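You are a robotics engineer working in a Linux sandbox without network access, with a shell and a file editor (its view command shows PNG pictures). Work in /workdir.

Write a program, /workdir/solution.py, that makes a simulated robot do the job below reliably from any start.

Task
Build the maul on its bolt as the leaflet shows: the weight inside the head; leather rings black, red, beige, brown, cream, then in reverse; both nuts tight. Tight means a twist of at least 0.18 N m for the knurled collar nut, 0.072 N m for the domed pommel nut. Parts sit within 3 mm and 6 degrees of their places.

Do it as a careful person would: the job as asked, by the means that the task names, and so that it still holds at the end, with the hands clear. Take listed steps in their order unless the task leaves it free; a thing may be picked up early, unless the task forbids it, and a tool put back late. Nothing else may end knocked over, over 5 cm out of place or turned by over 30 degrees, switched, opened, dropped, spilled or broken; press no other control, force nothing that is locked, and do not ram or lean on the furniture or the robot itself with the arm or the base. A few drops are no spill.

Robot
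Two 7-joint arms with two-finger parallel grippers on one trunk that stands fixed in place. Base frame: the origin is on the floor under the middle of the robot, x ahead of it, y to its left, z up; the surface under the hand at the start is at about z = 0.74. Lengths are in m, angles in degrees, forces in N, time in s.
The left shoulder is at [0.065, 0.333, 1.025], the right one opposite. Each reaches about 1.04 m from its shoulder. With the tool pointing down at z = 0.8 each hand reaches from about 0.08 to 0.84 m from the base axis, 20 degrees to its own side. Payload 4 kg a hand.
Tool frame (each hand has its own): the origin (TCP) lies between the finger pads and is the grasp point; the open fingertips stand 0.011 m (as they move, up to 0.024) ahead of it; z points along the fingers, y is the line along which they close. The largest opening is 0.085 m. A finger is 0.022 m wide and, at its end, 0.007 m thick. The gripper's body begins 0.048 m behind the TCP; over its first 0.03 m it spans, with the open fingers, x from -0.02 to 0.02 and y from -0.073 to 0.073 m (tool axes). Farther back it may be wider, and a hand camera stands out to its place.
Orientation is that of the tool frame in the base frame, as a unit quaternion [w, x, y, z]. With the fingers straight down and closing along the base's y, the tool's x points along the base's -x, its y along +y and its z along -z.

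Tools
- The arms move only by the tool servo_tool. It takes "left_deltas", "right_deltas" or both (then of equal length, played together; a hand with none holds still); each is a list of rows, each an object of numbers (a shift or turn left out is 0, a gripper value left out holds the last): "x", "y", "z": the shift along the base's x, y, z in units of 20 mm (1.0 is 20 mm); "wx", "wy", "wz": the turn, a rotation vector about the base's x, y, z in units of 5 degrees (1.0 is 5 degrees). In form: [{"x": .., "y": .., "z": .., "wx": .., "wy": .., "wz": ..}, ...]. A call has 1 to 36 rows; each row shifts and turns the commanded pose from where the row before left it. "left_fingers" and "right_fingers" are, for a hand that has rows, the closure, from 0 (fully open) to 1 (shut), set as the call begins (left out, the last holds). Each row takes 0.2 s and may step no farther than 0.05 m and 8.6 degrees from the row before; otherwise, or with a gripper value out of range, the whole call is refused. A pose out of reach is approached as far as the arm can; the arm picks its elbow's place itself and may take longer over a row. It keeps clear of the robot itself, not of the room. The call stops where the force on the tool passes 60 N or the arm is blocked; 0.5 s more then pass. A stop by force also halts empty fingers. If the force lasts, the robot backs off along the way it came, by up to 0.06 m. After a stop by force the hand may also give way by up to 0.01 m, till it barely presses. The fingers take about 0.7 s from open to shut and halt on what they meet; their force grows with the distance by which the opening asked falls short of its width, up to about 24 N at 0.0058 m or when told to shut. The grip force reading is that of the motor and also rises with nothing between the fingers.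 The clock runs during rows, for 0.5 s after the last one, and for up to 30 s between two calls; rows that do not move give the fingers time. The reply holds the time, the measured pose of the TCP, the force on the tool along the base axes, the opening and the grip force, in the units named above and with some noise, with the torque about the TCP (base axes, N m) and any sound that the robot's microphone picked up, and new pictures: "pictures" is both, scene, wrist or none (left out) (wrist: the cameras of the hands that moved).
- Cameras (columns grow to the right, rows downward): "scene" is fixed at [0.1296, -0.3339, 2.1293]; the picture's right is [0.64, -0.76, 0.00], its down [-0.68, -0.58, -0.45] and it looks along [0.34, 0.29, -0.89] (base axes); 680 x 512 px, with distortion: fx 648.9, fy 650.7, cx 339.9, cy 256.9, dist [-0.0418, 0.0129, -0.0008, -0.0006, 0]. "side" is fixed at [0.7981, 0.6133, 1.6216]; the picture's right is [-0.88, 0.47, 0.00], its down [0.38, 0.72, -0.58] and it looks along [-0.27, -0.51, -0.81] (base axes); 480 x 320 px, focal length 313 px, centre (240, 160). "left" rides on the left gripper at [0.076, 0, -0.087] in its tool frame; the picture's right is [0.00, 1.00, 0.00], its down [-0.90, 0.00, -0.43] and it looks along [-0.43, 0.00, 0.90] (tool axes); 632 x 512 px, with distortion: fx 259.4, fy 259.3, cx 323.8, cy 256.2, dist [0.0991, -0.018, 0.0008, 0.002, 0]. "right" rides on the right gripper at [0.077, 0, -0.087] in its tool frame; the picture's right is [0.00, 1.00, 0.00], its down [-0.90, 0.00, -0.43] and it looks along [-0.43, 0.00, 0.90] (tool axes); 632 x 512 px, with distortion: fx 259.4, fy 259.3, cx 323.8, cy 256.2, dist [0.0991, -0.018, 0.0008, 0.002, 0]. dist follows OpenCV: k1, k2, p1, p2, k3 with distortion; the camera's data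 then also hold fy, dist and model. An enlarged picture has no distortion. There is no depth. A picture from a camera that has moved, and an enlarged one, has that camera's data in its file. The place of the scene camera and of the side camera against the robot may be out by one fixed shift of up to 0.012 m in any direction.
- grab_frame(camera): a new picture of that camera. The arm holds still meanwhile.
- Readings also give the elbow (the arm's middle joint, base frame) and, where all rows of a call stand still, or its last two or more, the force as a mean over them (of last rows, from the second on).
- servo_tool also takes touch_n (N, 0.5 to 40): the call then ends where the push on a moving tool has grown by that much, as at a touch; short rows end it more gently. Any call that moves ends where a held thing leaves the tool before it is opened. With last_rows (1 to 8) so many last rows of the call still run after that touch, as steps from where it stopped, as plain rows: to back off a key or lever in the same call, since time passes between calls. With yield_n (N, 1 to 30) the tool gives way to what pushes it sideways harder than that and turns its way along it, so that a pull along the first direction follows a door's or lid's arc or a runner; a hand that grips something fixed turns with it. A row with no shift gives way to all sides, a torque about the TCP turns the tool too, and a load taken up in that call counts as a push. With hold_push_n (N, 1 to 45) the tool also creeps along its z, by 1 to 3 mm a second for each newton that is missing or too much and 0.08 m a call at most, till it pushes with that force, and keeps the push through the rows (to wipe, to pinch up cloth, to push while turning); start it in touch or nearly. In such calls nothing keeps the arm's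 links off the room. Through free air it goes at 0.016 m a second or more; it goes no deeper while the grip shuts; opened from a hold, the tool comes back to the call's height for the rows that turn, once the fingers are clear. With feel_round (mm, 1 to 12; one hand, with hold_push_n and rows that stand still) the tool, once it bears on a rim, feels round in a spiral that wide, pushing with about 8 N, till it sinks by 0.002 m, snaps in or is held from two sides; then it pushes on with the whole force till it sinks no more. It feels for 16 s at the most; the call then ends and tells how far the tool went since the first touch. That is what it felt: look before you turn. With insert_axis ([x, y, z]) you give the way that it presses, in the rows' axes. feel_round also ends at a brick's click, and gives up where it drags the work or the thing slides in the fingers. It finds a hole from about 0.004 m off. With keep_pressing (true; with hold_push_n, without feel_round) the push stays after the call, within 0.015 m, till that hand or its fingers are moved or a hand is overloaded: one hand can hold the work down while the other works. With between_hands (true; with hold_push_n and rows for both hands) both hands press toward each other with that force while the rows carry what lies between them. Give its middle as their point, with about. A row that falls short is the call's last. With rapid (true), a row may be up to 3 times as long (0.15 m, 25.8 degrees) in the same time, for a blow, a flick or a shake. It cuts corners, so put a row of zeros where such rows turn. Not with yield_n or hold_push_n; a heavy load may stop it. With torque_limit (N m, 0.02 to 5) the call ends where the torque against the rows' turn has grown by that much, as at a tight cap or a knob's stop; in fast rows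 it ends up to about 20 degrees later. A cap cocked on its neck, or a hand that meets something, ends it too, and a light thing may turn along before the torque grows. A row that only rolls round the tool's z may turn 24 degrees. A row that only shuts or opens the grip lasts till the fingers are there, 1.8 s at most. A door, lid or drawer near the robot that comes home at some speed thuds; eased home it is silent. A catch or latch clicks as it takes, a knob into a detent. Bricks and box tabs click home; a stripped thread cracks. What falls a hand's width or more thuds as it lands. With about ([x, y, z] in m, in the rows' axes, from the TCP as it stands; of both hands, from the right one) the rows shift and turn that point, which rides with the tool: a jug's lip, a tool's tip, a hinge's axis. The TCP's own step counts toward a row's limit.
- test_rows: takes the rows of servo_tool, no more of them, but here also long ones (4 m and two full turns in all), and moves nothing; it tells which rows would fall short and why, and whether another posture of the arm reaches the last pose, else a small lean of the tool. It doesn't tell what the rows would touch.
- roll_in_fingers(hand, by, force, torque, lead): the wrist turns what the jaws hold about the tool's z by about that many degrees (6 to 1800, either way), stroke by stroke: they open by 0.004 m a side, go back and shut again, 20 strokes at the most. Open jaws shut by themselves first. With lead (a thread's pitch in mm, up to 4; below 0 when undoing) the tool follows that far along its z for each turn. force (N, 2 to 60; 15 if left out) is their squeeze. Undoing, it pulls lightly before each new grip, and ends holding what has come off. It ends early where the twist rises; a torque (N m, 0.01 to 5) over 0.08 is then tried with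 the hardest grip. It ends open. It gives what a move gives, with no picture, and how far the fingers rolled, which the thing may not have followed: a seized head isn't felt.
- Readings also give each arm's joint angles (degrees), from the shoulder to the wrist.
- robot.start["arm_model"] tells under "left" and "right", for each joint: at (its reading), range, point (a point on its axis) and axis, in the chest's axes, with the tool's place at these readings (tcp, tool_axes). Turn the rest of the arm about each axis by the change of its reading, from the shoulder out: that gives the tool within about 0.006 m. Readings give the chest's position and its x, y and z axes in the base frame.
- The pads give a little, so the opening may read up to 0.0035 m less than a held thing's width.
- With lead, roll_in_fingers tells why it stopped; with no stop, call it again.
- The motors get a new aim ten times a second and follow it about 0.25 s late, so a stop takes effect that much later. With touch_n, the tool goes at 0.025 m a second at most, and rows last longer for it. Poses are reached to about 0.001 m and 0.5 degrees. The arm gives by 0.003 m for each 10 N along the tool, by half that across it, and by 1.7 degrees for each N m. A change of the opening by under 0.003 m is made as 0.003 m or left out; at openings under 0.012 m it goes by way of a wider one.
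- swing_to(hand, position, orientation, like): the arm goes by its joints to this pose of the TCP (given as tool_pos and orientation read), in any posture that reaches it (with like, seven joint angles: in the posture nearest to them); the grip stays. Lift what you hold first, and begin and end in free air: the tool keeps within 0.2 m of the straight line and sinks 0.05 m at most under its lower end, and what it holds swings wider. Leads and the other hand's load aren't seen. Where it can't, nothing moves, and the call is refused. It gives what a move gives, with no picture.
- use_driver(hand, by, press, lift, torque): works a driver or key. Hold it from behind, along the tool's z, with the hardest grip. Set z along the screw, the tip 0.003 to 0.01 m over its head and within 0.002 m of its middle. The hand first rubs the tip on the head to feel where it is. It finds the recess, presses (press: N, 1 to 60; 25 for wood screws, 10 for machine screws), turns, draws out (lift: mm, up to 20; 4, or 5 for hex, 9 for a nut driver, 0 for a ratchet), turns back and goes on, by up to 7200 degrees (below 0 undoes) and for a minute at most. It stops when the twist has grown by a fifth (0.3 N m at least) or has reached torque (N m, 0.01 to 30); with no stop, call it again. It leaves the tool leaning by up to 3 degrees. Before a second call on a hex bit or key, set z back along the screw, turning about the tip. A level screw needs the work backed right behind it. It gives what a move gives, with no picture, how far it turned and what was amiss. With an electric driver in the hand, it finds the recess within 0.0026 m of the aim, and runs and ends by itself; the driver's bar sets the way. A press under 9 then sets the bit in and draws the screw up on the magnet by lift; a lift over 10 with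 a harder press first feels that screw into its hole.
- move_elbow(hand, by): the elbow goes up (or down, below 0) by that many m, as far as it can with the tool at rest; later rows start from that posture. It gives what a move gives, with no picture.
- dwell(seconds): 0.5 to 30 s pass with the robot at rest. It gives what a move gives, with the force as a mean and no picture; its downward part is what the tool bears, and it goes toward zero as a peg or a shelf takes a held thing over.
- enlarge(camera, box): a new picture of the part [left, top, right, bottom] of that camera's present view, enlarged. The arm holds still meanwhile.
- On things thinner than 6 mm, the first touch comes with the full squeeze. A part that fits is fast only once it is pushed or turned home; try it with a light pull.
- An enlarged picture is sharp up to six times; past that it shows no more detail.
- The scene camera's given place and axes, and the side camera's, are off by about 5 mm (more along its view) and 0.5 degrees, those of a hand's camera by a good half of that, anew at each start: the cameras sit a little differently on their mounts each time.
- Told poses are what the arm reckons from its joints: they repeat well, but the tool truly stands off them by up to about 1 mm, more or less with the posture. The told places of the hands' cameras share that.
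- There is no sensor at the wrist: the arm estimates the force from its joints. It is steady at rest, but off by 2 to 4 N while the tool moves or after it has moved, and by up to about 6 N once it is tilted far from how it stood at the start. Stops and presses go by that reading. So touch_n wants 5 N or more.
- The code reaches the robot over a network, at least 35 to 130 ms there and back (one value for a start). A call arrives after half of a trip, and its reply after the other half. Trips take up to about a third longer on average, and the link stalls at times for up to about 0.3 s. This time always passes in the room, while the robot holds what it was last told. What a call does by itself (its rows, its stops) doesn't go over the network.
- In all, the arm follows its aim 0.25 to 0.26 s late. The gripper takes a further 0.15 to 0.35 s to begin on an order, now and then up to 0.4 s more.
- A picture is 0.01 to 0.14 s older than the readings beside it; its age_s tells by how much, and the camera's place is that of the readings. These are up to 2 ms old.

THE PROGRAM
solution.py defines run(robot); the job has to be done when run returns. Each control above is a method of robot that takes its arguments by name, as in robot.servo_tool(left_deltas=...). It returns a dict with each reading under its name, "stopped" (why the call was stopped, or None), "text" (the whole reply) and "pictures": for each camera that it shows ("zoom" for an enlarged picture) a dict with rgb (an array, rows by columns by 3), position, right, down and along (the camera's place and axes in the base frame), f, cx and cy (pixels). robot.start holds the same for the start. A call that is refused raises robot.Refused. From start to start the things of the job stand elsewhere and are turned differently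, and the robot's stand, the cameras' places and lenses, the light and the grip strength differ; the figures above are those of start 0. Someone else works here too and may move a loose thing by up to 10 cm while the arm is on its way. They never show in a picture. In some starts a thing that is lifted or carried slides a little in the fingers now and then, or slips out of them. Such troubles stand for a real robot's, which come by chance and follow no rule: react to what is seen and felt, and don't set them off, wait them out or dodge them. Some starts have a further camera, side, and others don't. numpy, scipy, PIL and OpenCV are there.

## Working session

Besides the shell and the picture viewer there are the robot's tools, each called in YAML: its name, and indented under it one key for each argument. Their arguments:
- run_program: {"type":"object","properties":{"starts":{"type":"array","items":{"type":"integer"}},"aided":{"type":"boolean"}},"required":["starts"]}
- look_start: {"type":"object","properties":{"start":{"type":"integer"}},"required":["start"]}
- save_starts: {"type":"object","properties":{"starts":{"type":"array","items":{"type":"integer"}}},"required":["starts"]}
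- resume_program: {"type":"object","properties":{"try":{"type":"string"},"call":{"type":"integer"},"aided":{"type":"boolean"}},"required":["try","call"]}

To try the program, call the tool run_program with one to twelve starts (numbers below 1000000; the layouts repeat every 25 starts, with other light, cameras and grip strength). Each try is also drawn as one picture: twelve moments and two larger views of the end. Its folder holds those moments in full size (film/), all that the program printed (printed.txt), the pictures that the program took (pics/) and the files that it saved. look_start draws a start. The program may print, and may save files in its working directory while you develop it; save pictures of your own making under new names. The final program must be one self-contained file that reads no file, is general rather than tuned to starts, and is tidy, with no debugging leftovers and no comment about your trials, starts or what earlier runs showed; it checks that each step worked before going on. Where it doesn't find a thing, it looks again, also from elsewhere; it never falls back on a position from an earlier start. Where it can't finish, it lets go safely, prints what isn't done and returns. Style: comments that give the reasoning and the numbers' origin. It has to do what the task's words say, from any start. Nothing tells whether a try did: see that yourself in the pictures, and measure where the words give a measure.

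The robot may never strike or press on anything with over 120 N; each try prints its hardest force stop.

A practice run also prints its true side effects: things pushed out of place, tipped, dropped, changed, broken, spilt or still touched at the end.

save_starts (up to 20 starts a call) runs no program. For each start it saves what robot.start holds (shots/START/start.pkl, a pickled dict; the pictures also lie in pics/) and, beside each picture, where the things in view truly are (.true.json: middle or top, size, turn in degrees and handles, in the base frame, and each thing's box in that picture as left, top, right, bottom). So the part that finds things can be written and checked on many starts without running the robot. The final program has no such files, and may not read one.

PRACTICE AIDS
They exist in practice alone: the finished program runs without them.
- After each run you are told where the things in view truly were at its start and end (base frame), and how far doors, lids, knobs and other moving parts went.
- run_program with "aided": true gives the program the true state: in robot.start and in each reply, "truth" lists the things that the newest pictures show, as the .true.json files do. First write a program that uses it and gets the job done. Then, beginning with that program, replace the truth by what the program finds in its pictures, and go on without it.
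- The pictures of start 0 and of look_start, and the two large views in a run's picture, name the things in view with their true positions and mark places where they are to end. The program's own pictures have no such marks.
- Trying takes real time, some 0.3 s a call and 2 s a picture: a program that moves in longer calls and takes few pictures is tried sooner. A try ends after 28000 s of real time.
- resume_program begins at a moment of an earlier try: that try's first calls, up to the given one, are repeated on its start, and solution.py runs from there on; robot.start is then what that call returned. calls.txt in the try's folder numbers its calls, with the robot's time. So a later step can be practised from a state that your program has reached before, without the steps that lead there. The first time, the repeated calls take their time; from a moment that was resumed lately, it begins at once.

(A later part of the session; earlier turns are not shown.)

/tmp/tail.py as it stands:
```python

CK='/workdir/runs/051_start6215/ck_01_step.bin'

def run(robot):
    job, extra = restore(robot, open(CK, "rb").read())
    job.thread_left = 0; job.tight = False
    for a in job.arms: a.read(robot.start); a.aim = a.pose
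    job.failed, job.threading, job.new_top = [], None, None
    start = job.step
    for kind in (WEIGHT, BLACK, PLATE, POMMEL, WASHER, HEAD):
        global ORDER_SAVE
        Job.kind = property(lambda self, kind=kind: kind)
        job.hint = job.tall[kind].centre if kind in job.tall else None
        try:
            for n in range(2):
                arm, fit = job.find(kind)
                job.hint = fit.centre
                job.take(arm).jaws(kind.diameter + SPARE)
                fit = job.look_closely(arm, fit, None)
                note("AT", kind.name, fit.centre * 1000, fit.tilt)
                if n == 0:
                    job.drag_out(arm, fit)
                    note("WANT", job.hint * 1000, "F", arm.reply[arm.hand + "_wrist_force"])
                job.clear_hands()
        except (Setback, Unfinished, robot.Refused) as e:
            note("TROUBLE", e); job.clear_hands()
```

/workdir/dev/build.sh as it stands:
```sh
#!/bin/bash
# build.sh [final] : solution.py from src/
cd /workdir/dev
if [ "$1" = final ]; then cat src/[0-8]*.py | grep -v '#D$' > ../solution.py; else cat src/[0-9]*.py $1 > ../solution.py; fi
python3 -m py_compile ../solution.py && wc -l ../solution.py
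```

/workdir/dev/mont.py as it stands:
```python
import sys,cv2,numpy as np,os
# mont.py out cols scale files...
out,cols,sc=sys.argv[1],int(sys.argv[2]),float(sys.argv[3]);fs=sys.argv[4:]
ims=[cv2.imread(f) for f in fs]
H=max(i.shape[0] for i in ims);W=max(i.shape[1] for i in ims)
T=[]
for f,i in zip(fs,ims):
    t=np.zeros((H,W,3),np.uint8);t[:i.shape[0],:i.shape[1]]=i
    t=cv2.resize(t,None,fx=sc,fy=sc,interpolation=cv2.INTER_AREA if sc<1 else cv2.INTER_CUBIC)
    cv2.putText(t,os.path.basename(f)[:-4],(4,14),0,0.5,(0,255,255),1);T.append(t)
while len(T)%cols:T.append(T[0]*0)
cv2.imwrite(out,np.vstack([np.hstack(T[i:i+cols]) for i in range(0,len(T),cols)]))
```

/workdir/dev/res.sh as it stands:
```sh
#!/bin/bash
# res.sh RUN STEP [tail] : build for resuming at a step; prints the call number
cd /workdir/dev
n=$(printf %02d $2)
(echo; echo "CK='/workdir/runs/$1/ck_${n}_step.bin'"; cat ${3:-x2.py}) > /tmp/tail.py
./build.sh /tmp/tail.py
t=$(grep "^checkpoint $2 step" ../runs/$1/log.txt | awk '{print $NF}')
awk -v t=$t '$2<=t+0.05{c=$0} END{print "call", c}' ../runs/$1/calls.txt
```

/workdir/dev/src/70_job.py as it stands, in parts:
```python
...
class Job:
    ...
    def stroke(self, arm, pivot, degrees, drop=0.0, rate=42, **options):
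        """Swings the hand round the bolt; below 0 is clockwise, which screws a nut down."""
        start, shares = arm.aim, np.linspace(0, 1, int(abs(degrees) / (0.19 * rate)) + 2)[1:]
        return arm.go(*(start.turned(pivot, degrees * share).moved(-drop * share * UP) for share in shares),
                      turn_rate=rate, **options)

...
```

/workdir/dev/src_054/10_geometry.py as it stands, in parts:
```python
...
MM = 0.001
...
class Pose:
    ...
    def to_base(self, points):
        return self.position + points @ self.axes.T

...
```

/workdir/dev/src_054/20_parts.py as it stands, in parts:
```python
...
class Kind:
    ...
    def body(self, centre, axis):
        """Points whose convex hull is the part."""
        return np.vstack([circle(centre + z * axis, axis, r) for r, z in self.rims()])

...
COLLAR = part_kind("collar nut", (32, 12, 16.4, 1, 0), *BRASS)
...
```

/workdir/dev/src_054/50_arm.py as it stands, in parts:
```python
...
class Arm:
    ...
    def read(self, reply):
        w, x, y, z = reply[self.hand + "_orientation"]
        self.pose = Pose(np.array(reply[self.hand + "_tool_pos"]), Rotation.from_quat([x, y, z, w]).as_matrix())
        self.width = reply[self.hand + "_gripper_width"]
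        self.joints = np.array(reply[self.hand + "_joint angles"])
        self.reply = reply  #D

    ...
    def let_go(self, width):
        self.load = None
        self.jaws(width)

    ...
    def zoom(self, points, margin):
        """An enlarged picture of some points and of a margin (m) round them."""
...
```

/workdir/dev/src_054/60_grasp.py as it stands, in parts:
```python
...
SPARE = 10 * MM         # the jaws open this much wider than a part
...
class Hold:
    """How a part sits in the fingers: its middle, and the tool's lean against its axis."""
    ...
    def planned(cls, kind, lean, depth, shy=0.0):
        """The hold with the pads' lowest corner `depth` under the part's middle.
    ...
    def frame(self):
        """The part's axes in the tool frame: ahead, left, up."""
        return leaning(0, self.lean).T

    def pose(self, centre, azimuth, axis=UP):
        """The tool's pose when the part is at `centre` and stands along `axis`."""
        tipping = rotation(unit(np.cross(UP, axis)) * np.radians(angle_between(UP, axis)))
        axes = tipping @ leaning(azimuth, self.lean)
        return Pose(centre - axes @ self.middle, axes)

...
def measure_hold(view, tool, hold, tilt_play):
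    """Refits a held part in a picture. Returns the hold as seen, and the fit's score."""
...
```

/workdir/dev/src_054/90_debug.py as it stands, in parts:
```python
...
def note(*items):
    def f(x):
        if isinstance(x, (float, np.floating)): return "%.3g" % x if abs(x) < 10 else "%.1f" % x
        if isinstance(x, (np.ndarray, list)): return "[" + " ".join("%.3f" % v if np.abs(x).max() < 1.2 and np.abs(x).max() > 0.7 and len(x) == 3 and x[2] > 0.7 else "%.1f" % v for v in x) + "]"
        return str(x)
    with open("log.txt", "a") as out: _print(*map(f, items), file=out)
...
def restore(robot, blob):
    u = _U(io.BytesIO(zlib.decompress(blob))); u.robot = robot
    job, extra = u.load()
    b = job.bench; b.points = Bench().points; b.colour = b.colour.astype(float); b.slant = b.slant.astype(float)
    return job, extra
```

```bash
cd /workdir/dev; sed -n 240,390p src/70_job.py; cat src/20_parts.py
```

```text
                return hand, *plan
        return None

    def viewpoint(self, arm, fit, slant, like):
        """A free pose, as like another as may be, whose camera looks down on the present part
        from 0.21 m at a slant. The fingers then stay over 70 mm above it."""
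        sight = 0.21 * leaning(0, slant)[:, 2]
        holds = [(0, Hold(self.kind, arm.mount.position + sight @ leaning(0, lean), lean))
                 for lean in (50, 38, 25) if lean < slant + 35]
        terrain = self.terrain(self.kind, fit)
        plan = choose_pose(arm, holds, fit.centre, [UP], terrain, lambda pose: pose.angle_to(like) / 15)
        if plan is None:
            raise Setback(f"there is no room for a close look at the {self.kind.name}")
        return plan[0]

    def look_closely(self, arm, fit, hover):
        """The present part's exact pose, from aslant and then from where the hand hovers over it,
        if that is known. The two lines of sight cross at its height, and so tell what it lies on."""
        kind, sightings = self.kind, [fit]
        if hover is None or hover.axes[2, 0] < -0.1:    # a camera on the hand's lower side would be too near
            hover = self.viewpoint(arm, fit, 6, Pose(fit.centre, leaning(arm.bearing(fit.centre), 38)))
        for pose in (self.viewpoint(arm, fit, 28, hover), hover):
            arm.shift_to(pose)
            view = arm.zoom(kind.body(fit.centre, fit.axis), 0.016)
            seen = refit_loose_part(view, kind, sightings[-1])
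            note("closer", seen.centre * 1000, seen.tilt, seen.score, true(kind, seen.centre))  #D
            if seen.score < 0.38:
                raise Setback(f"the {kind.name} is no longer where it was")
            sightings.append(seen)
        # From so near, a wooden block scores 0.47 at most, and any part but the weight 0.58 at least.
        if kind is not WEIGHT and max(sighting.score for sighting in sightings[1:]) < 0.52:
            raise Setback(f"what looked like the {kind.name} is something else")
        foot = crossing(*sightings[1:])[2] - kind.low_point(seen.tilt)
        floor = min([TABLE, MAT] + self.bench.floors(seen.centre, kind), key=lambda z: abs(z - foot))
        note("  foot", foot * 1000, floor * 1000)  #D
        settled = fit_loose_part(view, kind, seen.centre, [floor if foot < floor + 4 * MM else foot], seen.axis)
        # A millimetre's error in one line of sight moves the crossing by four, so the picture may overrule it.
        return settled if settled.score > seen.score - 0.15 else seen

    def drag_out(self, arm, fit):
        """Draws a part that the open hand can't get round to where it can, with the shut fingertips
        on its top. A part on its side is drawn lengthwise, since it would roll out from under them."""
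        terrain, body = self.terrain(self.kind, fit), self.kind.body(fit.centre, fit.axis)
        top, on_side = at_height(fit.centre, body[:, 2].max()), LYING <= fit.tilt <= UPTURNED
        if 0 < fit.tilt < LYING or body[:, 2].min() > MAT + BLOCK / 2:
            return      # it is propped or on a block, and would take the loose mat along
        tips = [(0, Hold.planned(replace(self.kind, diameter=0), lean, 0)) for lean in (38, 50, 20)]
        ways = azimuth_of(fit.axis) + np.arange(0, 360, 180 if on_side else 15)
        for distance, way, hand in itertools.product((0.04, 0.07), ways, (arm, self.other(arm))):
            shift = distance * heading(way)

            def extra_cost(pose):
                blocked = any(terrain.crowding(pose.moved(share * shift), 0) is None for share in (0.33, 0.67, 1))
                return np.inf if blocked else 0

            if (terrain.lets_slide(body, shift)
                    and self.plan_grasp(arm, Fit(fit.centre + shift, fit.axis), terrain)
                    and (plan := choose_pose(hand, tips, top, [UP], terrain, extra_cost))
                    and hand.reaches(plan[0].moved(shift))):
                note("drag", hand.hand, distance, way, plan[1].lean)  #D
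                self.take(hand).rise()
                hand.jaws(0)
                hand.travel(plan[0].moved(0.02 * UP))
                hand.go(plan[0].moved(-0.012 * UP), speed=0.012, touch_n=6)
                hand.go(hand.aim.moved(shift), speed=0.025, hold_push_n=7, insert_axis=[0, 0, -1])
                hand.aim, self.hint = hand.pose, fit.centre + shift     # the push has moved the commanded pose
                hand.rise()
                return

    def lift(self):
        """Finds the present part and takes it off the table. Returns the arm, and how the part lay."""
        kind = self.kind
        # What three tries have failed on may be something else, so the fourth looks elsewhere first.
        arm, fit = self.find(kind, [place for place, _ in self.failed] if len(self.failed) % 4 == 3 else [])
        self.hint = fit.centre
        # One picture leaves a part's height open by a mat's thickness, so no plan is no reason to give up yet.
        arm, pose, _ = self.plan_grasp(arm, fit, self.terrain(kind, fit)) or (arm, None, None)
        try:
            self.take(arm).jaws(kind.diameter + SPARE)
            fit = self.look_closely(arm, fit, pose and pose.moved(0.055 * UP))
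            note("final", fit.centre * 1000, fit.tilt, fit.score, true(kind, fit.centre))  #D
            if not (plan := self.plan_grasp(arm, fit, self.terrain(kind, fit), stay=True)):
                self.drag_out(arm, fit)
                raise Setback(f"there was no room round the {kind.name}")
            if plan[0] is not arm:
                self.take(plan[0]).jaws(kind.diameter + SPARE)
            arm, pose, hold = plan
            note("grasp", arm.hand, "az", wrapped(azimuth_of(pose.axes[:, 1]) + 90 - arm.bearing(fit.centre)), "lean", hold.lean, "roll", pose.axes[2, 1], "overhang", hold.overhang() * 1000)  #D
            arm.shift_to(pose.moved(0.045 * UP), speed=0.06)
            free = arm.go(arm.aim.moved(-0.045 * UP), speed=0.025, touch_n=9)
            if not free and arm.pose.position[2] > pose.position[2] + 1.5 * MM:
                raise Setback(f"the fingers met something beside the {kind.name}")
            arm.grip(hold)
            self.tall.pop(kind, None)
            arm.go(arm.aim.moved(0.05 * UP), speed=0.06)
        except Setback:
            self.failed.append((fit.centre, pose or arm.aim))
            raise
        self.failed = []
        return arm, fit

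    def pick(self):
        """Takes the present part up and looks at how it sits. Returns the arm if that will do
        for the bolt; else the part is set down so that it can be taken better."""
        arm, fit = self.lift()
        kind, hold = self.kind, arm.load
        if fit.tilt > UPTURNED or hold.lean > STEEPEST:
            top = self.set_down(arm, on_side=True)
            self.new_top = None if self.new_top is None else top
            return None
        self.new_top = None
        view = arm.zoom(arm.pose.to_base(kind.body(hold.middle, hold.frame[:, 2])), 0.008)
        seen, score = measure_hold(view, arm.pose, hold, 4)
        note("in hand", (seen.middle - hold.middle) @ hold.frame * 1000, seen.lean, score, "w", arm.width, true(kind, arm.pose.to_base(seen.middle)))  #D
        if score > 0.4:
            arm.load = seen
            # A dome hides its tilt, so it is sure to sit straight only if it was taken standing.
            if seen.clears_bolt(self.seat) and not (kind.dome and fit.tilt > 0):
                return arm
        self.set_down(arm)
        return None

    def set_down(self, arm, on_side=False):
        """Puts the part in hand on a free, level spot, and returns the way that its top then faces.
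        One hold can tip a part by a quarter turn at most, so turning it over goes by way of its side."""
        hold, bench = arm.load, self.bench
        on_side = on_side or hold.lean > STEEPEST
        room = ndimage.distance_transform_edt(~(bench.thing | bench.fixed | bench.jig)) * CELL
        level = cv2.dilate(bench.floor, disc(0.04)) == cv2.erode(bench.floor, disc(0.04))
        handy = at_height(bench.bolt + [-0.1, arm.chain.side * 0.15, 0], MAT)
        merit = np.where(level, np.minimum(room, 0.075), 0) - 0.1 * np.linalg.norm(bench.points - handy, axis=2)
        lift = (hold.kind.radius if on_side else hold.kind.height / 2) + max(hold.overhang(on_side) + MM, 0.5 * MM)
        terrain = self.terrain()
        for cell in peaks(merit, 20, 0.0)[:8]:
            centre = at_height(bench.points[cell], bench.floor[cell] + lift)
            # Lying across the arm, the part can be taken from either end.
            tops = [heading(arm.bearing(centre) + turn) for turn in (90, -90, 65, -65)] if on_side else [UP]
            if plan := choose_pose(arm, [(0, hold)], centre + MM * UP, tops, terrain):
                break
        else:
            raise Setback(f"there is no room to set the {hold.kind.name} down")
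        note("set down at", centre, "lean", hold.lean, "side", on_side)  #D
        arm.travel(plan[0].moved(0.03 * UP))
        self.hint = centre
        arm.go(plan[0].moved(-1.5 * MM * UP), speed=0.02, touch_n=7)
        arm.let_go(hold.kind.diameter + SPARE)
        arm.go(arm.aim.moved(0.05 * UP), speed=0.08)
        return plan[0].axes @ hold.frame[:, 2]

    # ---- at the bolt



# --------------------------------------------------------------------------- the parts

BEVEL = 0.58 * MM       # the chamfer on every outer rim
LYING, UPTURNED = 50, 120       # tilts past which a part is on its side, and a dome on its top


@dataclass(frozen=True)
class Kind:
    """One sort of part, a body of revolution. Sizes were measured in enlarged pictures."""
    name: str
    diameter: float
    height: float
    hole: float
    funnel: float           # chamfer of the hole
    dome: float             # height of a domed top
    colour: tuple           # its usual tone or tones, less the table's (see tone)
    scatter: tuple          # how far single pictures stray from that
    mirror: bool = False    # a glossy side shows the table's colour, not its own

    @property
    def radius(self):
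        return self.diameter / 2

    def rims(self):
        """(radius, height above the middle) of the circles that span the outer shape."""
        r, h = self.radius, self.height / 2
        lower = [(r - BEVEL, -h), (r, BEVEL - h)]
        if not self.dome:
            return lower + [(r, h - BEVEL), (r - BEVEL, h)]
        return lower + [(r * np.cos(a), h - self.dome * (1 - np.sin(a))) for a in np.linspace(0, 1.5, 10)]

    def low_point(self, tilt):
        """How far the lowest point lies under the middle at that tilt."""
        return max(r * np.sin(np.radians(tilt)) - z * np.cos(np.radians(tilt)) for r, z in self.rims())

    def body(self, centre, axis):
        """Points whose convex hull is the part."""
        return np.vstack([circle(centre + z * axis, axis, r) for r, z in self.rims()])

    def colour_cost(self, colour):
        """How unlikely a colour is for this kind: its distance from the usual one in units
        of the scatter, plus a charge for a wide scatter, which would else suit every colour."""
        distances = np.linalg.norm((colour - np.atleast_2d(self.colour)) / self.scatter, axis=1)
        return distances.min() + np.log(len(distances) * np.prod(self.scatter) / 5e-4)


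def part_kind(name, millimetres, *looks):
    return Kind(name, *(size * MM for size in millimetres), *looks)


# A brass face goes from deep yellow to burnt-out white with the angle of the light; a side mirrors the table.
BRASS = ((0.15, 0.42, -0.62), (0.35, 0.32, -0.42), (0.45, 0.22, -0.15), (-0.37, 0.23, -0.2)), (0.25, 0.04, 0.12)
PLATE = part_kind("brass plate", (48, 6, 16.4, 1, 0), *BRASS)
WEIGHT = part_kind("steel weight", (30, 51.6, 16.4, 1, 0), (-0.05, 0.18, 0.15), (0.2, 0.04, 0.06), True)
HEAD = part_kind("nylon head", (52, 52, 30.7, 1.5, 0), (0.46, 0.2, 0.11), (0.15, 0.04, 0.06))
COLLAR = part_kind("collar nut", (32, 12, 16.4, 1, 0), *BRASS)
BLACK = part_kind("black ring", (28, 10, 10.7, 1, 0), (-0.77, 0.23, 0.09), (0.15, 0.05, 0.06), True)
RED = part_kind("red ring", (29.4, 10, 10.7, 1, 0), (-0.67, 1.0, 0.05), (0.15, 0.12, 0.06))
BEIGE = part_kind("beige ring", (31, 10, 10.7, 1, 0), (0.13, 0.37, -0.16), (0.12, 0.05, 0.06))
BROWN = part_kind("brown ring", (32.9, 10, 10.7, 1, 0), (-0.58, 0.59, -0.14), (0.15, 0.06, 0.06))
CREAM = part_kind("cream ring", (34, 10, 10.7, 1, 0), (0.36, 0.22, 0.05), (0.12, 0.04, 0.06))
WASHER = part_kind("butt washer", (30, 5, 10.7, 1, 0), (0.25, 0.19, 0.17), (0.3, 0.04, 0.06), True)
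POMMEL = part_kind("pommel nut", (30.8, 18, 10.7, 1, 8),
                   ((-0.18, 0.42, -0.58), (0.35, 0.32, -0.42), (0.4, 0.21, 0.0)), (0.2, 0.05, 0.12))

RINGS = [BLACK, RED, BEIGE, BROWN, CREAM]
ORDER = [PLATE, WEIGHT, HEAD, PLATE, COLLAR] + RINGS + RINGS[::-1] + [WASHER, POMMEL]

# The bolt stands head down in its jig. Heights over the table, triangulated:
JIG_TOP = TABLE + 0.010
BOLT_HEAD = TABLE + 0.024       # the face on which the first plate lies
SHOULDER = TABLE + 0.100        # where the 16 mm shank, threaded at its end, goes over into the 10 mm one
BOLT_TIP = TABLE + 0.2155
SHANK = 5 * MM                  # radius of the thin part
TIP_FACE = 3.8 * MM             # radius of its flat end

# Each nut's pitch, and how far it runs down its thread to its seat.
THREADS = {COLLAR: (2 * MM, 12 * MM), POMMEL: (1.5 * MM, 8.8 * MM)}
```

```bash
cd /workdir/runs/054_start13419; grep -n "=====" log.txt | head; awk '/===== 4/,0' log.txt | head -70; sed -n 215,245p calls.txt | cut -c1-220; ls pics | sed -n 1,200p | tr '\n' ' '
```

```text
12:===== 0 brass plate 57.5 41.7
27:===== 1 steel weight 102.1 41.7
42:===== 2 nylon head 146.7 41.7
69:===== 3 brass plate 220.7 41.7
94:===== 4 collar nut 303.0 41.7
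===== 4 collar nut 303.0 41.7
checkpoint 4 step t 303.0
identify collar nut [684.9 -367.6 753.9] 0 0.272  colour [-28.6 41.1 -58.6]
identify collar nut [501.9 323.0 759.7] 23.0 0.261  colour [37.3 20.1 9.0]
identify collar nut [629.2 270.3 764.0] 89.0 0.296  colour [13.3 30.7 -10.6]
identify collar nut [638.8 177.7 756.7] 7.47 0.822  colour [26.1 20.6 12.3]
closer [637.8 177.5 754.5] 0 0.86 
closer [637.8 177.3 754.6] 0 0.845 
  foot 748.2 748.0
final [637.8 177.3 754.6] 0 0.845 
grasp left az 0 lean 50 roll 0 overhang -1.5
in hand [-2.9 -0.1 -0.3] 50.0 0.88 w 0.0316 
line up [0.0 -0.0 -0.0] 49.9 0.882 tip [-0.2 0.0 0.0] 0.877
  lowered 956.5 short 0 F [0.1 -0.8 -1.6] 
  lowered 849.0 short 0 F [1.0 0.3 0.6] 
  lowered 845.0 short 0 F [1.2 -0.1 1.8] 
on bolt [-0.444 0.519 0.764] 0.633 
left STOP stopped in row 28 (left hand): the force on the tool changed by as much as was asked; the commanded pose now l [0.619 -0.065 0.993] [0.8 -2.9 -9.4]
set down at [0.542 0.110 0.764] lean 42 side True
left STOP stopped in row 8 (left hand): the force on the tool changed by as much as was asked; the commanded pose now li [0.533 0.091 0.779] [0.4 -0.1 0.5]
identify collar nut [544.2 110.4 764.2] 87.3 0.618  colour [-15.0 27.5 -25.5]
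  rather black ring -0.0871 [-0.1 0.3 -0.3]
identify collar nut [684.9 -367.8 753.9] 0 0.258  colour [-27.4 39.1 -54.2]
identify collar nut [654.9 -308.5 760.4] 26.3 0.361  colour [29.8 18.9 10.9]
identify collar nut [501.7 323.1 760.7] 29.9 0.27  colour [41.0 20.3 5.7]
identify collar nut [629.5 270.3 764.1] 88.5 0.287  colour [16.2 31.6 -10.5]
identify collar nut [728.8 -212.6 746.0] 0 0.302  colour [22.8 35.3 -14.6]
identify collar nut [767.2 -456.3 753.9] 0 0.303  colour [18.3 40.3 -20.2]
identify collar nut [734.1 187.6 764.3] 88.1 0.403  colour [9.4 34.5 -8.2]
identify collar nut [521.7 244.8 763.8] 49.1 0.236  colour [-73.8 20.1 16.3]
identify collar nut [624.8 -415.8 754.0] 0 0.167  colour [32.1 17.5 21.4]
identify collar nut [502.9 -464.2 750.8] 17.5 0.3  colour [-95.4 19.3 2.5]
identify collar nut [533.6 133.9 764.0] 88.5 0.229  colour [44.8 20.4 16.6]
identify collar nut [580.7 169.4 764.2] 84.0 0.393  colour [-13.4 24.3 6.7]
identify collar nut [506.7 31.0 756.7] 81.6 0.312  colour [19.6 18.2 13.8]
identify collar nut [518.8 70.5 756.3] 57.4 0.193  colour [13.0 17.0 15.9]
identify collar nut [516.4 50.6 756.0] 87.4 0.189  colour [21.1 18.6 13.9]
identify collar nut [391.2 -239.1 751.7] 23.0 0.438  colour [-48.0 57.3 -13.4]
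identify collar nut [653.0 97.7 759.6] 25.5 0.384  colour [-51.2 58.0 -7.6]
identify collar nut [565.0 179.1 764.5] 59.1 0.207  colour [43.1 19.8 15.8]
identify collar nut [543.4 111.3 764.1] 87.1 0.592  colour [10.8 28.0 -25.2]
  rather black ring -0.156 [0.1 0.3 -0.3]
identify collar nut [685.8 -368.0 753.8] 0 0.298  colour [-18.9 41.4 -58.4]
identify collar nut [631.2 281.0 764.2] 87.2 0.227  colour [14.1 29.8 -7.6]
identify collar nut [655.4 -307.7 760.7] 27.7 0.351  colour [34.2 22.3 4.0]
identify collar nut [728.7 -212.0 750.4] 16.1 0.349  colour [21.6 34.1 -13.1]
identify collar nut [766.4 -456.0 756.9] 71.6 0.364  colour [13.3 39.6 -19.9]
identify collar nut [569.7 127.8 764.7] 75.9 0.278  colour [36.7 20.3 10.0]
identify collar nut [505.4 319.8 760.3] 27.4 0.314  colour [42.2 26.0 0.5]
identify collar nut [726.8 199.9 764.2] 88.9 0.354  colour [10.4 33.9 -9.8]
identify collar nut [623.6 -416.8 759.3] 20.9 0.218  colour [32.6 17.4 21.1]
identify collar nut [503.7 -463.5 751.4] 22.5 0.299  colour [-99.6 19.3 2.6]
identify collar nut [527.3 247.5 756.0] 51.7 0.25  colour [-74.5 20.7 17.1]
identify collar nut [577.1 172.2 764.0] 89.0 0.351  colour [-6.3 22.5 11.6]
identify collar nut [502.6 20.3 756.7] 80.2 0.267  colour [-16.8 17.5 9.8]
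identify collar nut [652.4 99.4 760.2] 26.4 0.371  colour [-53.0 59.8 -9.9]
identify collar nut [391.4 -239.7 751.7] 23.3 0.427  colour [-47.5 57.4 -13.6]
identify collar nut [540.6 125.0 764.2] 86.7 0.324  colour [43.4 20.4 13.0]
identify collar nut [521.2 69.5 764.1] 88.7 0.231  colour [13.8 17.6 17.6]
identify collar nut [563.4 183.1 764.1] 53.6 0.169  colour [47.2 19.4 15.0]
Stopped: no collar nut is to be found. Not done: collar nut, black ring, red ring, beige ring, brown ring, cream ring, cream ring, brown ring, beige ring, red ring, black ring, butt washer, pommel nut.
215 339.1 s servo_tool
216 339.2 s enlarge
217 341.9 s servo_tool
218 343.8 s swing_to
219 345.0 s servo_tool
220 345.7 s servo_tool
221 345.8 s enlarge
222 347.5 s servo_tool
223 349.1 s servo_tool
224 354.0 s servo_tool
225 355.2 s servo_tool
226 356.7 s servo_tool
227 357.9 s servo_tool
228 359.4 s servo_tool
229 363.4 s swing_to
230 365.9 s servo_tool
231 366.0 s enlarge
232 367.3 s servo_tool
233 369.4 s servo_tool
234 371.3 s swing_to
235 373.1 s servo_tool
236 374.4 s servo_tool
237 376.1 s servo_tool
238 382.7 s servo_tool
239 384.8 s servo_tool
240 391.1 s swing_to
241 393.4 s servo_tool
242 395.7 s servo_tool
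243 396.8 s servo_tool
244 398.2 s servo_tool
245 400.1 s servo_tool
000_left.json 000_left.png 000_right.json 000_right.png 000_scene.json 000_scene.png 000_side.json 000_side.png 001_left.json 001_left.png 002_right.json 002_right.png 009_zoom.json 009_zoom.png 012_zoom.json 012_zoom.png 013_left.json 013_left.png 016_left.json 016_left.png 019_zoom.json 019_zoom.png 023_zoom.json 023_zoom.png 024_right.json 024_right.png 026_right.json 026_right.png 030_right.json 030_right.png 033_zoom.json 033_zoom.png 035_zoom.json 035_zoom.png 041_left.json 041_left.png 044_zoom.json 044_zoom.png 046_zoom.json 046_zoom.png 050_left.json 050_left.png 051_zoom.json 051_zoom.png 054_left.json 054_left.png 055_zoom.json 055_zoom.png 057_left.json 057_left.png 058_zoom.json 058_zoom.png 064_zoom.json 064_zoom.png 066_zoom.json 066_zoom.png 072_zoom.json 072_zoom.png 078_zoom.json 078_zoom.png 089_zoom.json 089_zoom.png 094_left.json 094_left.png 095_zoom.json 095_zoom.png 100_zoom.json 100_zoom.png 102_zoom.json 102_zoom.png 108_zoom.json 108_zoom.png 114_zoom.json 114_zoom.png 124_zoom.json 124_zoom.png 128_left.json 128_left.png 129_zoom.json 129_zoom.png 134_zoom.json 134_zoom.png 136_zoom.json 136_zoom.png 142_zoom.json 142_zoom.png 148_zoom.json 148_zoom.png 160_zoom.json 160_zoom.png 171_zoom.json 171_zoom.png 176_left.json 176_left.png 177_zoom.json 177_zoom.png 181_zoom.json 181_zoom.png 183_zoom.json 183_zoom.png 189_zoom.json 189_zoom.png 195_left.json 195_left.png 196_zoom.json 196_zoom.png 200_zoom.json 200_zoom.png 205_zoom.json 205_zoom.png 210_zoom.json 210_zoom.png 216_zoom.json 216_zoom.png 225_zoom.json 225_zoom.png 229_right.json 229_right.png 230_zoom.json 230_zoom.png 234_left.json 234_left.png 235_zoom.json 235_zoom.png 236_zoom.json 236_zoom.png 239_left.json 239_left.png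 240_zoom.json 240_zoom.png 244_zoom.json 244_zoom.png 246_zoom.json 246_zoom.png 252_zoom.json 252_zoom.png 257_zoom.json 257_zoom.png 268_zoom.json 268_zoom.png 287_left.json 287_left.png 288_zoom.json 288_zoom.png 291_right.json 291_right.png 292_zoom.json 292_zoom.png 293_zoom.json 293_zoom.png 296_left.json 296_left.png 297_zoom.json 297_zoom.png 298_zoom.json 298_zoom.png 301_right.json 301_right.png 302_zoom.json 302_zoom.png 305_right.json 305_right.png 306_zoom.json 306_zoom.png 309_left.json 309_left.png 310_zoom.json 310_zoom.png 312_left.json 312_left.png 313_zoom.json 313_zoom.png 316_right.json 316_right.png 318_right.json 318_right.png 319_zoom.json 319_zoom.png 320_zoom.json 320_zoom.png 324_left.json 324_left.png 325_zoom.json 325_zoom.png 326_zoom.json 326_zoom.png 328_left.json 328_left.png 329_zoom.json 329_zoom.png 332_right.json 332_right.png 335_left.json 335_left.png 336_zoom.json 336_zoom.png 338_left.json 338_left.png 340_left.json 340_left.png 
```

```bash
cd /workdir; P=runs/054_start13419/pics; python3 dev/mont.py view/m.png 3 0.75 $P/244_zoom.png $P/246_zoom.png $P/252_zoom.png $P/257_zoom.png $P/268_zoom.png $P/288_zoom.png; ls runs/054_start13419 runs/054_start13419/film; sed -n 1,14p runs/054_start13419/calls.txt
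```

```text
runs/054_start13419:
calls.txt
ck_00_step.bin
ck_01_step.bin
ck_02_step.bin
ck_03_step.bin
ck_04_step.bin
film
film.png
log.txt
pics
printed.txt
solution.py

runs/054_start13419/film:
00_0s.png
01_27s.png
02_65s.png
03_87s.png
04_114s.png
05_165s.png
06_212s.png
07_303s.png
08_383s.png
09_473s.png
10_654s.png
11_705s.png
1 0.1 s grab_frame
2 0.1 s grab_frame
3 8.8 s swing_to
4 16.4 s swing_to
5 18.1 s swing_to
6 18.9 s servo_tool
7 18.9 s enlarge
8 20.4 s swing_to
9 21.1 s servo_tool
10 21.1 s enlarge
11 21.4 s grab_frame
12 23.3 s swing_to
13 23.3 s grab_frame
14 25.2 s swing_to
```

View /workdir/view/m.png

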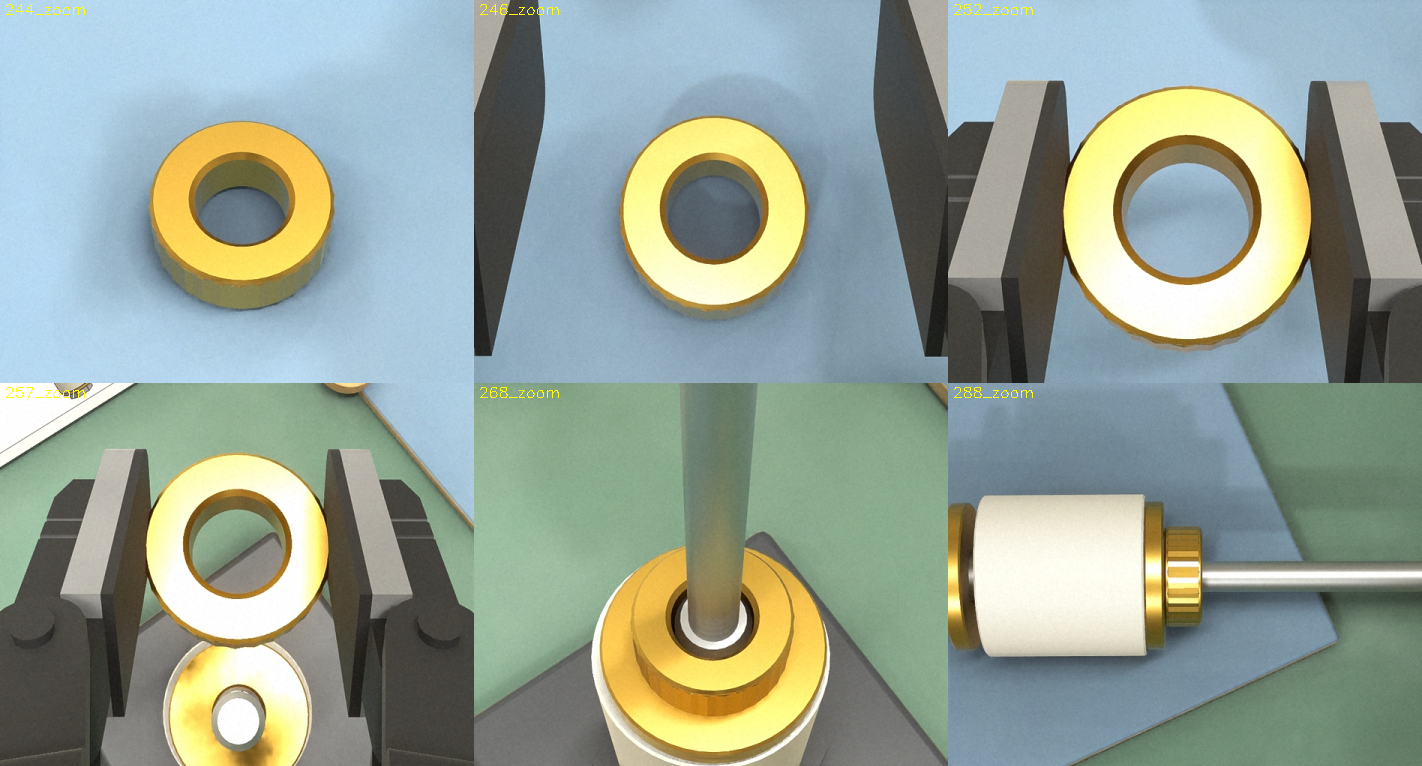

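```bash
cd /workdir/dev; cat src/90_debug.py; echo ------; cat x2.py; echo -----; cat x7.py; echo ----; cat x10.py; sed -n 388,400p src/70_job.py; cat ../runs/054_start13419/printed.txt | tail -5; cat src/60_grasp.py | sed -n 1,120p
```

```text
TRUTH = []
def keep_truth(reply):
    if reply.get("truth"): TRUTH[:] = reply["truth"]
def true(kind, centre):
    key = dict(plate="plate", weight="weight", head="nylon", nut=kind.name.split()[0], washer="washer", ring=kind.name.split()[0])[kind.name.split()[-1]]
    things = [t for t in TRUTH if key in t["name"].split()]
    if not things: return ""
    t = min(things, key=lambda t: np.linalg.norm(np.array(t["centre"]) - centre))
    e = (centre - t["centre"]) * 1000
    return "{err %.1f %.1f %.1f tilt %s yaw %s}" % (*e, t.get("tilt", 0), t.get("yaw"))
def note(*items):
    def f(x):
        if isinstance(x, (float, np.floating)): return "%.3g" % x if abs(x) < 10 else "%.1f" % x
        if isinstance(x, (np.ndarray, list)): return "[" + " ".join("%.3f" % v if np.abs(x).max() < 1.2 and np.abs(x).max() > 0.7 and len(x) == 3 and x[2] > 0.7 else "%.1f" % v for v in x) + "]"
        return str(x)
    with open("log.txt", "a") as out: _print(*map(f, items), file=out)
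import builtins
_print = builtins.print
def print(text):
    note(text)
    if not text.startswith("Trying"): _print(text[:150])

import pickle, io, zlib
KINDS = {k.name: k for k in ORDER}
class _P(pickle.Pickler):
    def persistent_id(self, o):
        if isinstance(o, Kind): return ("kind", o.name)
        if o is self.robot: return ("robot",)
        if isinstance(o, type) and o.__name__ in ("Job","Arm","Bench","Chain","View","Pose","Fit","Hold"): return ("class", o.__name__)
class _U(pickle.Unpickler):
    def persistent_load(self, p):
        return KINDS[p[1]] if p[0] == "kind" else self.robot if p[0] == "robot" else globals()[p[1]]
def checkpoint(job, tag, *extra):
    t = max(a.reply["t"] for a in job.arms)
    for a in job.arms: a.reply = {k: v for k, v in a.reply.items() if k != "pictures"}
    b = job.bench; keep = b.points, b.colour, b.slant
    b.points, b.colour, b.slant = None, b.colour.astype(np.float16), b.slant.astype(np.float16)
    wide = job.wide.rgb; job.wide.rgb = None
    f = io.BytesIO(); p = _P(f); p.robot = job.robot; p.dump((job, extra))
    b.points, b.colour, b.slant = keep; job.wide.rgb = wide
    open(f"ck_{job.step:02d}_{tag}.bin", "wb").write(zlib.compress(f.getvalue(), 1))
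    note("checkpoint", job.step, tag, "t", t)
def restore(robot, blob):
    u = _U(io.BytesIO(zlib.decompress(blob))); u.robot = robot
    job, extra = u.load()
    b = job.bench; b.points = Bench().points; b.colour = b.colour.astype(float); b.slant = b.slant.astype(float)
    return job, extra
------

def run(robot):
    job, extra = restore(robot, open(CK, "rb").read())
    try:
        job.assemble()
    except Unfinished as e: print(str(e))
-----

def run(robot):
    job, extra = restore(robot, open(CK, "rb").read())
    job.thread_left = 0; job.tight = False
    for a in job.arms: a.read(robot.start); a.aim = a.pose
    try:
        job.mount()
    except Unfinished as e: print(str(e))
----

def run(robot):
    job, extra = restore(robot, open(CK, "rb").read())
    for a in job.arms: a.read(robot.start); a.aim = a.pose
    try:
        job.clear_hands()
        job.mount()
    except Unfinished as e: print(str(e))

    # ---- at the bolt

    def azimuths_at_bolt(self, arm, hold):
        """The sides from which the hand can work at the bolt, and between which it can swing
        round it: the widest unbroken span within 51 degrees of the way from the shoulder."""
        bearing, centre = arm.bearing(self.tips[arm]), at_height(self.tips[arm], self.seat + 5 * MM)
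        terrain = self.terrain(hold.kind, with_bolt=False)

        def is_free(turn):
            poses = [hold.pose(centre, bearing + part) for part in np.linspace(0, turn, abs(turn) // 17 + 1)]
            return terrain.crowding(poses[-1], hold.kind.diameter) is not None and arm.reaches(*poses)

Stopped: no collar nut is to be found. Not done: collar nut, black ring, red ring, beige ring, brown ring, cream ring, cream ring, brown ring, beige r


# --------------------------------------------------------------------------- grasps

SPARE = 10 * MM         # the jaws open this much wider than a part
LOW_THINGS = MAT + 22 * MM      # no part but the head and the weight stands higher, even propped
STEEPEST = 58           # the most lean with which the arms reach the bolt and stand a part on the table


def block(x, y, z, spacing):
    """A grid of points that fills a box given in mm, and its mirror image in y."""
    sides = [np.linspace(low, high, int((high - low) / spacing) + 2) for low, high in (x, y, z)]
    points = np.array(list(itertools.product(*sides))) * MM
    return np.vstack([points, points * [1, -1, 1]])


@functools.cache
def hand_shape(width):
    """The hand as points in the tool frame: the pads, and all the rest. The sizes are the
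    task's where it gives them, else as one hand's camera shows the other hand."""
    y, tip = width / 2 / MM, fingertip(width) / MM
    pads = block((-11, 11), (y, y + 7), (tip - 38, tip), 3.5)
    rest = np.vstack([
        block((-7.5, 7.5), (y + 7, y + 14), (tip - 45, tip - 14), 6),       # backs of the fingers
        block((-14, 14), (y, y + 31), (tip - 62, tip - 45), 9),             # links
        block((-20, 20), (0, min(y + 45, 73)), (-90, -48), 11),             # palm and knuckles
        block((-38, 38), (0, 38), (-140, -100), 13),                        # motor
        block((-55, -35), (0, 14), (-123, -85), 11),                        # box on its back
        block((65, 87), (0, 13), (-118, -87), 9), block((87, 99), (0, 13), (-112, -104), 9),    # camera
        block((-45, 78), (0, 50), (-171, -139), 16),                        # housing on the wrist
        block((-47, 47), (0, 47), (-330, -171), 24)])                       # wrist
    return pads, rest


@dataclass
class Hold:
    """How a part sits in the fingers: its middle, and the tool's lean against its axis."""
    kind: Kind
    middle: np.ndarray      # tool frame
    lean: float

    @classmethod
    def planned(cls, kind, lean, depth, shy=0.0):
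        """The hold with the pads' lowest corner `depth` under the part's middle.

        The hand leans so that the bolt, once through the part, passes in front of palm and
        camera. A leaning pad points down with a corner, and that corner goes beside the part's
        widest place; a steeper pad is nearly flat below and takes the part nearer its middle.
        With `shy`, the pads slide back along their front edge and reach that much less far
        past the part's axis, as they must to keep off the table when it lies on its side.
        """
        hold, way = cls(kind, np.zeros(3), lean), np.sign(lean)
        inward = (1 + 9 * max(0.0, 1 - abs(lean) / 30)) * MM + shy
        depth += shy * np.tan(np.radians(abs(lean)))
        corner = np.array([-0.011 * way, 0, fingertip(kind.diameter)])
        hold.middle = corner + way * inward * hold.frame[:, 0] + depth * hold.frame[:, 2]
        return hold

    @property
    def frame(self):
        """The part's axes in the tool frame: ahead, left, up."""
        return leaning(0, self.lean).T

    def pose(self, centre, azimuth, axis=UP):
        """The tool's pose when the part is at `centre` and stands along `axis`."""
        tipping = rotation(unit(np.cross(UP, axis)) * np.radians(angle_between(UP, axis)))
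        axes = tipping @ leaning(azimuth, self.lean)
        return Pose(centre - axes @ self.middle, axes)

    def overhang(self, on_side=False):
        """How far the pads reach below the part when it stands, or when it lies on its side."""
        ahead, _, up = ((hand_shape(self.kind.diameter)[0] - self.middle) @ self.frame).T
        return (np.sign(self.lean) * ahead).max() - self.kind.radius if on_side else -up.min() - self.kind.height / 2

    def clears_bolt(self, seat, gap=4 * MM):
        """Whether the part can be carried down to its seat with a gap between bolt and hand,
        and at a lean with which the arms reach the bolt."""
        local = (hand_shape(self.kind.diameter)[1] - self.middle) @ self.frame
        beside = local[local[:, 2] < BOLT_TIP - seat + 1.5 * gap]
        return 27 < self.lean < STEEPEST and self.overhang() < 6 * MM and np.all(np.hypot(*beside.T[:2]) > SHANK + gap)


def holds_for(kind, seat, on_side):
    """The holds worth trying, each with a cost. Those that don't clear the bolt cost more,
    since the part must then be set down and taken again; so do those that cover less of it."""
    deepest = 7 * MM if kind.height < 8 * MM else min(kind.height / 2 - 1.5 * MM, 6.5 * MM if kind.dome else 4.5 * MM)
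    options = []
    for lean in (38, 50, 20, 0, -20, -35, -45):
        for less in np.arange(0, 9.1 * MM if on_side else deepest + 1.1 * MM, MM):
            hold = Hold.planned(kind, lean, deepest, shy=less) if on_side else Hold.planned(kind, lean, deepest - less)
            cost = (0 if hold.clears_bolt(seat, 9 * MM) else 3) + 0.5 * (lean == 50) + 0.3 * less / MM
            options.append((cost, hold))
    if on_side:
        # Where no hand can lean along the part, it is taken from above and carried to where one can.
        for lean, past_axis in itertools.product((90, 110, 70), (8 * MM, 5 * MM, 3 * MM)):
            middle = np.array([0, 0, fingertip(kind.diameter) - past_axis])
            options.append((7 - 0.3 * past_axis / MM, Hold(kind, middle, lean)))
    return options


def hold_on_bolt(kind, seat):
    """The hold for a part that is on the bolt: the pads clear of the part below, at the least lean that will do."""
    holds = [Hold.planned(kind, lean, min(kind.height / 2 - 2 * MM, 6.5 * MM)) for lean in (38, 42, 46, 50)]
    return next((hold for hold in holds if hold.clears_bolt(seat, 8 * MM)), holds[-1])


class Terrain:
    """The height of everything on the table, for a hand that comes straight down."""

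    def __init__(self, bench, things, posts):
        heights = np.where(things, LOW_THINGS, bench.floor)
        # Wall, leaflet and other furniture. On the robot's side the table merely ends.
        upright = bench.fixed & (bench.points[..., 0] > 0.33)
        heights[upright] = CRUISE - 0.06
        # The leaflet stands just behind the jig and leans back by 30 degrees, as triangulated.
        slope = LOW_THINGS + np.cumsum(upright, axis=0) * CELL / np.tan(np.radians(30))
        heights = np.minimum(heights, np.where(bench.within(bench.bolt, 0.33), slope, np.inf)).astype(np.float32)
        for place, radius, top in posts:
            under = bench.within(place, radius)
            heights[under] = np.maximum(heights[under], top)
```

```bash
cd /workdir/dev; cat > x12.py <<'E'

def show(robot, tag):
    r = robot.grab_frame(camera="left")
    for t in r.get("truth", []):
        if "collar" in t["name"] or "bolt" in t["name"]:
            note(tag, {k: v for k, v in t.items() if k not in ("box", "size", "handles")})
    note(tag, "tool", np.array(r["left_tool_pos"]) * 1000, r["left_wrist_force"], r["left_moment"])

def run(robot):
    job, extra = restore(robot, open(CK, "rb").read())
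    for a in job.arms: a.read(robot.start); a.aim = a.pose
    arm = job.left
    show(robot, "start")
    hold = Hold.planned(COLLAR, 50, 4.5 * MM)
    hold.middle = hold.middle + hold.frame @ np.array([-2.9, -0.1, -0.3]) * MM
    arm.load = hold
    note("centre", arm.pose.to_base(hold.middle) * 1000)
    centre = arm.pose.to_base(hold.middle)
    job.stroke(arm, centre, -34, 0.19 * MM, 42, torque_limit=0.8)
    show(robot, "stroke")
    arm.let_go(COLLAR.diameter + SPARE)
    show(robot, "open")
    robot.dwell(seconds=1)
    show(robot, "later")
E
./res.sh 054_start13419 4 x12.py
```

```text
1879 ../solution.py
call 190 303.0 s servo_tool
```

resume_program:
  try: "054_start13419"
  call: 226
  aided: true

```text
start 13419: the program crashed; ended at 357 s after 1 calls; force stops 0; side effects: maul collar is still touched; picture: runs/055_start13419/film.png
truly, at the start (base frame, m): brass head plate middle [0.635, 0.274, 0.759], turned -90.0 degrees; nylon head middle [0.775, 0.306, 0.772], turned 4.0 degrees; brass head plate middle [0.725, 0.194, 0.759], turned -90.0 degrees; steel weight middle [0.588, 0.12, 0.774], turned 110.0 degrees; black leather ring middle [0.501, -0.466, 0.751], turned 136.0 degrees; red leather ring middle [0.404, 0.246, 0.745], turned -76.0 degrees; beige leather ring middle [0.727, -0.212, 0.753], turned 53.0 degrees; brown leather ring middle [0.651, 0.098, 0.753], turned -68.0 degrees; cream leather ring middle [0.654, -0.307, 0.753], turned 52.0 degrees; cream leather ring middle [0.5, 0.322, 0.751], turned -125.0 degrees; brown leather ring middle [0.39, -0.24, 0.745], turned 164.0 degrees; beige leather ring middle [0.767, -0.456, 0.75], turned -80.0 degrees; red leather ring middle [0.491, -0.259, 0.753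], turned 170.0 degrees; black leather ring middle [0.522, 0.25, 0.753], turned 96.0 degrees; butt washer middle [0.625, -0.415, 0.758], turned -90.0 degrees; knurled collar nut middle [0.636, 0.178, 0.754], turned 31.0 degrees
truly, at the end (base frame, m): brass head plate middle [0.625, -0.07, 0.825], turned -28.0 degrees; nylon head middle [0.626, -0.07, 0.796], turned -49.0 degrees; brass head plate middle [0.626, -0.07, 0.767], turned -115.0 degrees; steel weight middle [0.626, -0.07, 0.796], turned 100.0 degrees; black leather ring middle [0.501, -0.466, 0.751], turned 136.0 degrees; red leather ring middle [0.404, 0.246, 0.745], turned -76.0 degrees; beige leather ring middle [0.727, -0.212, 0.753], turned 53.0 degrees; brown leather ring middle [0.651, 0.098, 0.753], turned -68.0 degrees; cream leather ring middle [0.654, -0.307, 0.753], turned 52.0 degrees; cream leather ring middle [0.5, 0.322, 0.751], turned -125.0 degrees; brown leather ring middle [0.39, -0.24, 0.745], turned 164.0 degrees; beige leather ring middle [0.767, -0.456, 0.75], turned -80.0 degrees; red leather ring middle [0.491, -0.259, 0.753], turned 170.0 degrees; black leather ring middle [0.522, 0.25, 0.753], turned 96.0 degrees; butt washer middle [0.625, -0.415, 0.758], turned -90.0 degrees; knurled collar nut middle [0.628, -0.071, 0.849], turned -23.0 degrees
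Traceback (most recent call last):
  File "solution.py", line 1868, in run
    show(robot, "start")
    ~~~~^^^^^^^^^^^^^^^^
  File "solution.py", line 1862, in show
    note(tag, "tool", np.array(r["left_tool_pos"]) * 1000, r["left_wrist_force"], r["left_moment"])
                               ~^^^^^^^^^^^^^^^^^
KeyError: 'left_tool_pos'
```

```bash
cd /workdir/dev; cat ../runs/055_start13419/log.txt; cat > x12.py <<'E'

def show(robot, arm, tag):
    r = robot.grab_frame(camera="left")
    for t in r.get("truth", []):
        if "collar" in t["name"] or "bolt" in t["name"]:
            note(tag, {k: v for k, v in t.items() if k not in ("box", "size", "handles")})
    note(tag, "tool", arm.pose.position * 1000, arm.reply["left_wrist_force"], arm.reply["left_moment"], arm.width * 1000)

def run(robot):
    job, extra = restore(robot, open(CK, "rb").read())
    for a in job.arms: a.read(robot.start); a.aim = a.pose
    arm = job.left
    show(robot, arm, "start")
    hold = Hold.planned(COLLAR, 50, 4.5 * MM)
    hold.middle = hold.middle + hold.frame @ np.array([-2.9, -0.1, -0.3]) * MM
    arm.load = hold
    note("centre", arm.pose.to_base(hold.middle) * 1000)
    centre = arm.pose.to_base(hold.middle)
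    view = arm.zoom(arm.pose.to_base(COLLAR.body(hold.middle, hold.frame[:, 2])), 0.008)
    seen, score = measure_hold(view, arm.pose, hold, 4)
    note("seen", (seen.middle - hold.middle) @ hold.frame * 1000, seen.lean, score)
    job.stroke(arm, centre, -34, 0.19 * MM, 42, torque_limit=0.8)
    show(robot, arm, "stroke")
    arm.let_go(COLLAR.diameter + SPARE)
    show(robot, arm, "open")
    robot.dwell(seconds=1)
    show(robot, arm, "later")
E
./res.sh 054_start13419 4 x12.py; grep -n "def measure_hold" -A28 src/*.py | cut -d- -f3-
```

```text
start {'name': 'knurled collar nut', 'centre': [0.628, -0.071, 0.849], 'yaw': -23.0, 'tilt': 1, 'foot_top_z': [0.842, 0.855]}
1882 ../solution.py
call 190 303.0 s servo_tool
src/60_grasp.py:174:def measure_hold(view, tool, hold, tilt_play):
    """Refits a held part in a picture. Returns the hold as seen, and the fit's score."""
    kind = hold.kind
    model = part_edges(view, kind, ANY_EDGE)
    # Seen from above, a dome shows no tilt; and a part slides down the pads rather than up.
    leans = [hold.lean] if kind.dome else hold.lean + np.array([0, -1.5, 1.5]) * tilt_play
    guesses = [Fit(tool.to_base(hold.middle - sag * hold.frame[:, 2]), tool.axes @ leaning(0, lean)[2])
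               for lean in leans for sag in (0, 3 * MM)]
    fits = [fit_edges(view, model, guess, [2 * MM, 2 * MM, 1 * MM], 0.1 if kind.dome else tilt_play, 1.5 * MM)
            for guess in guesses]
    # The hold as it was is given up only for a clearly better one.
    fit = max(fits, key=lambda fit: fit.score + 0.02 * (fit is fits[0]))
    x, y, z = fit.axis @ tool.axes
    askew = abs(y) > np.sin(np.radians(6))      # pads that lie flat on a part leave it no tilt this way
    return Hold(kind, tool.to_tool(fit.centre), np.degrees(np.arctan2(x, -z))), 0 if askew else fit.score
```

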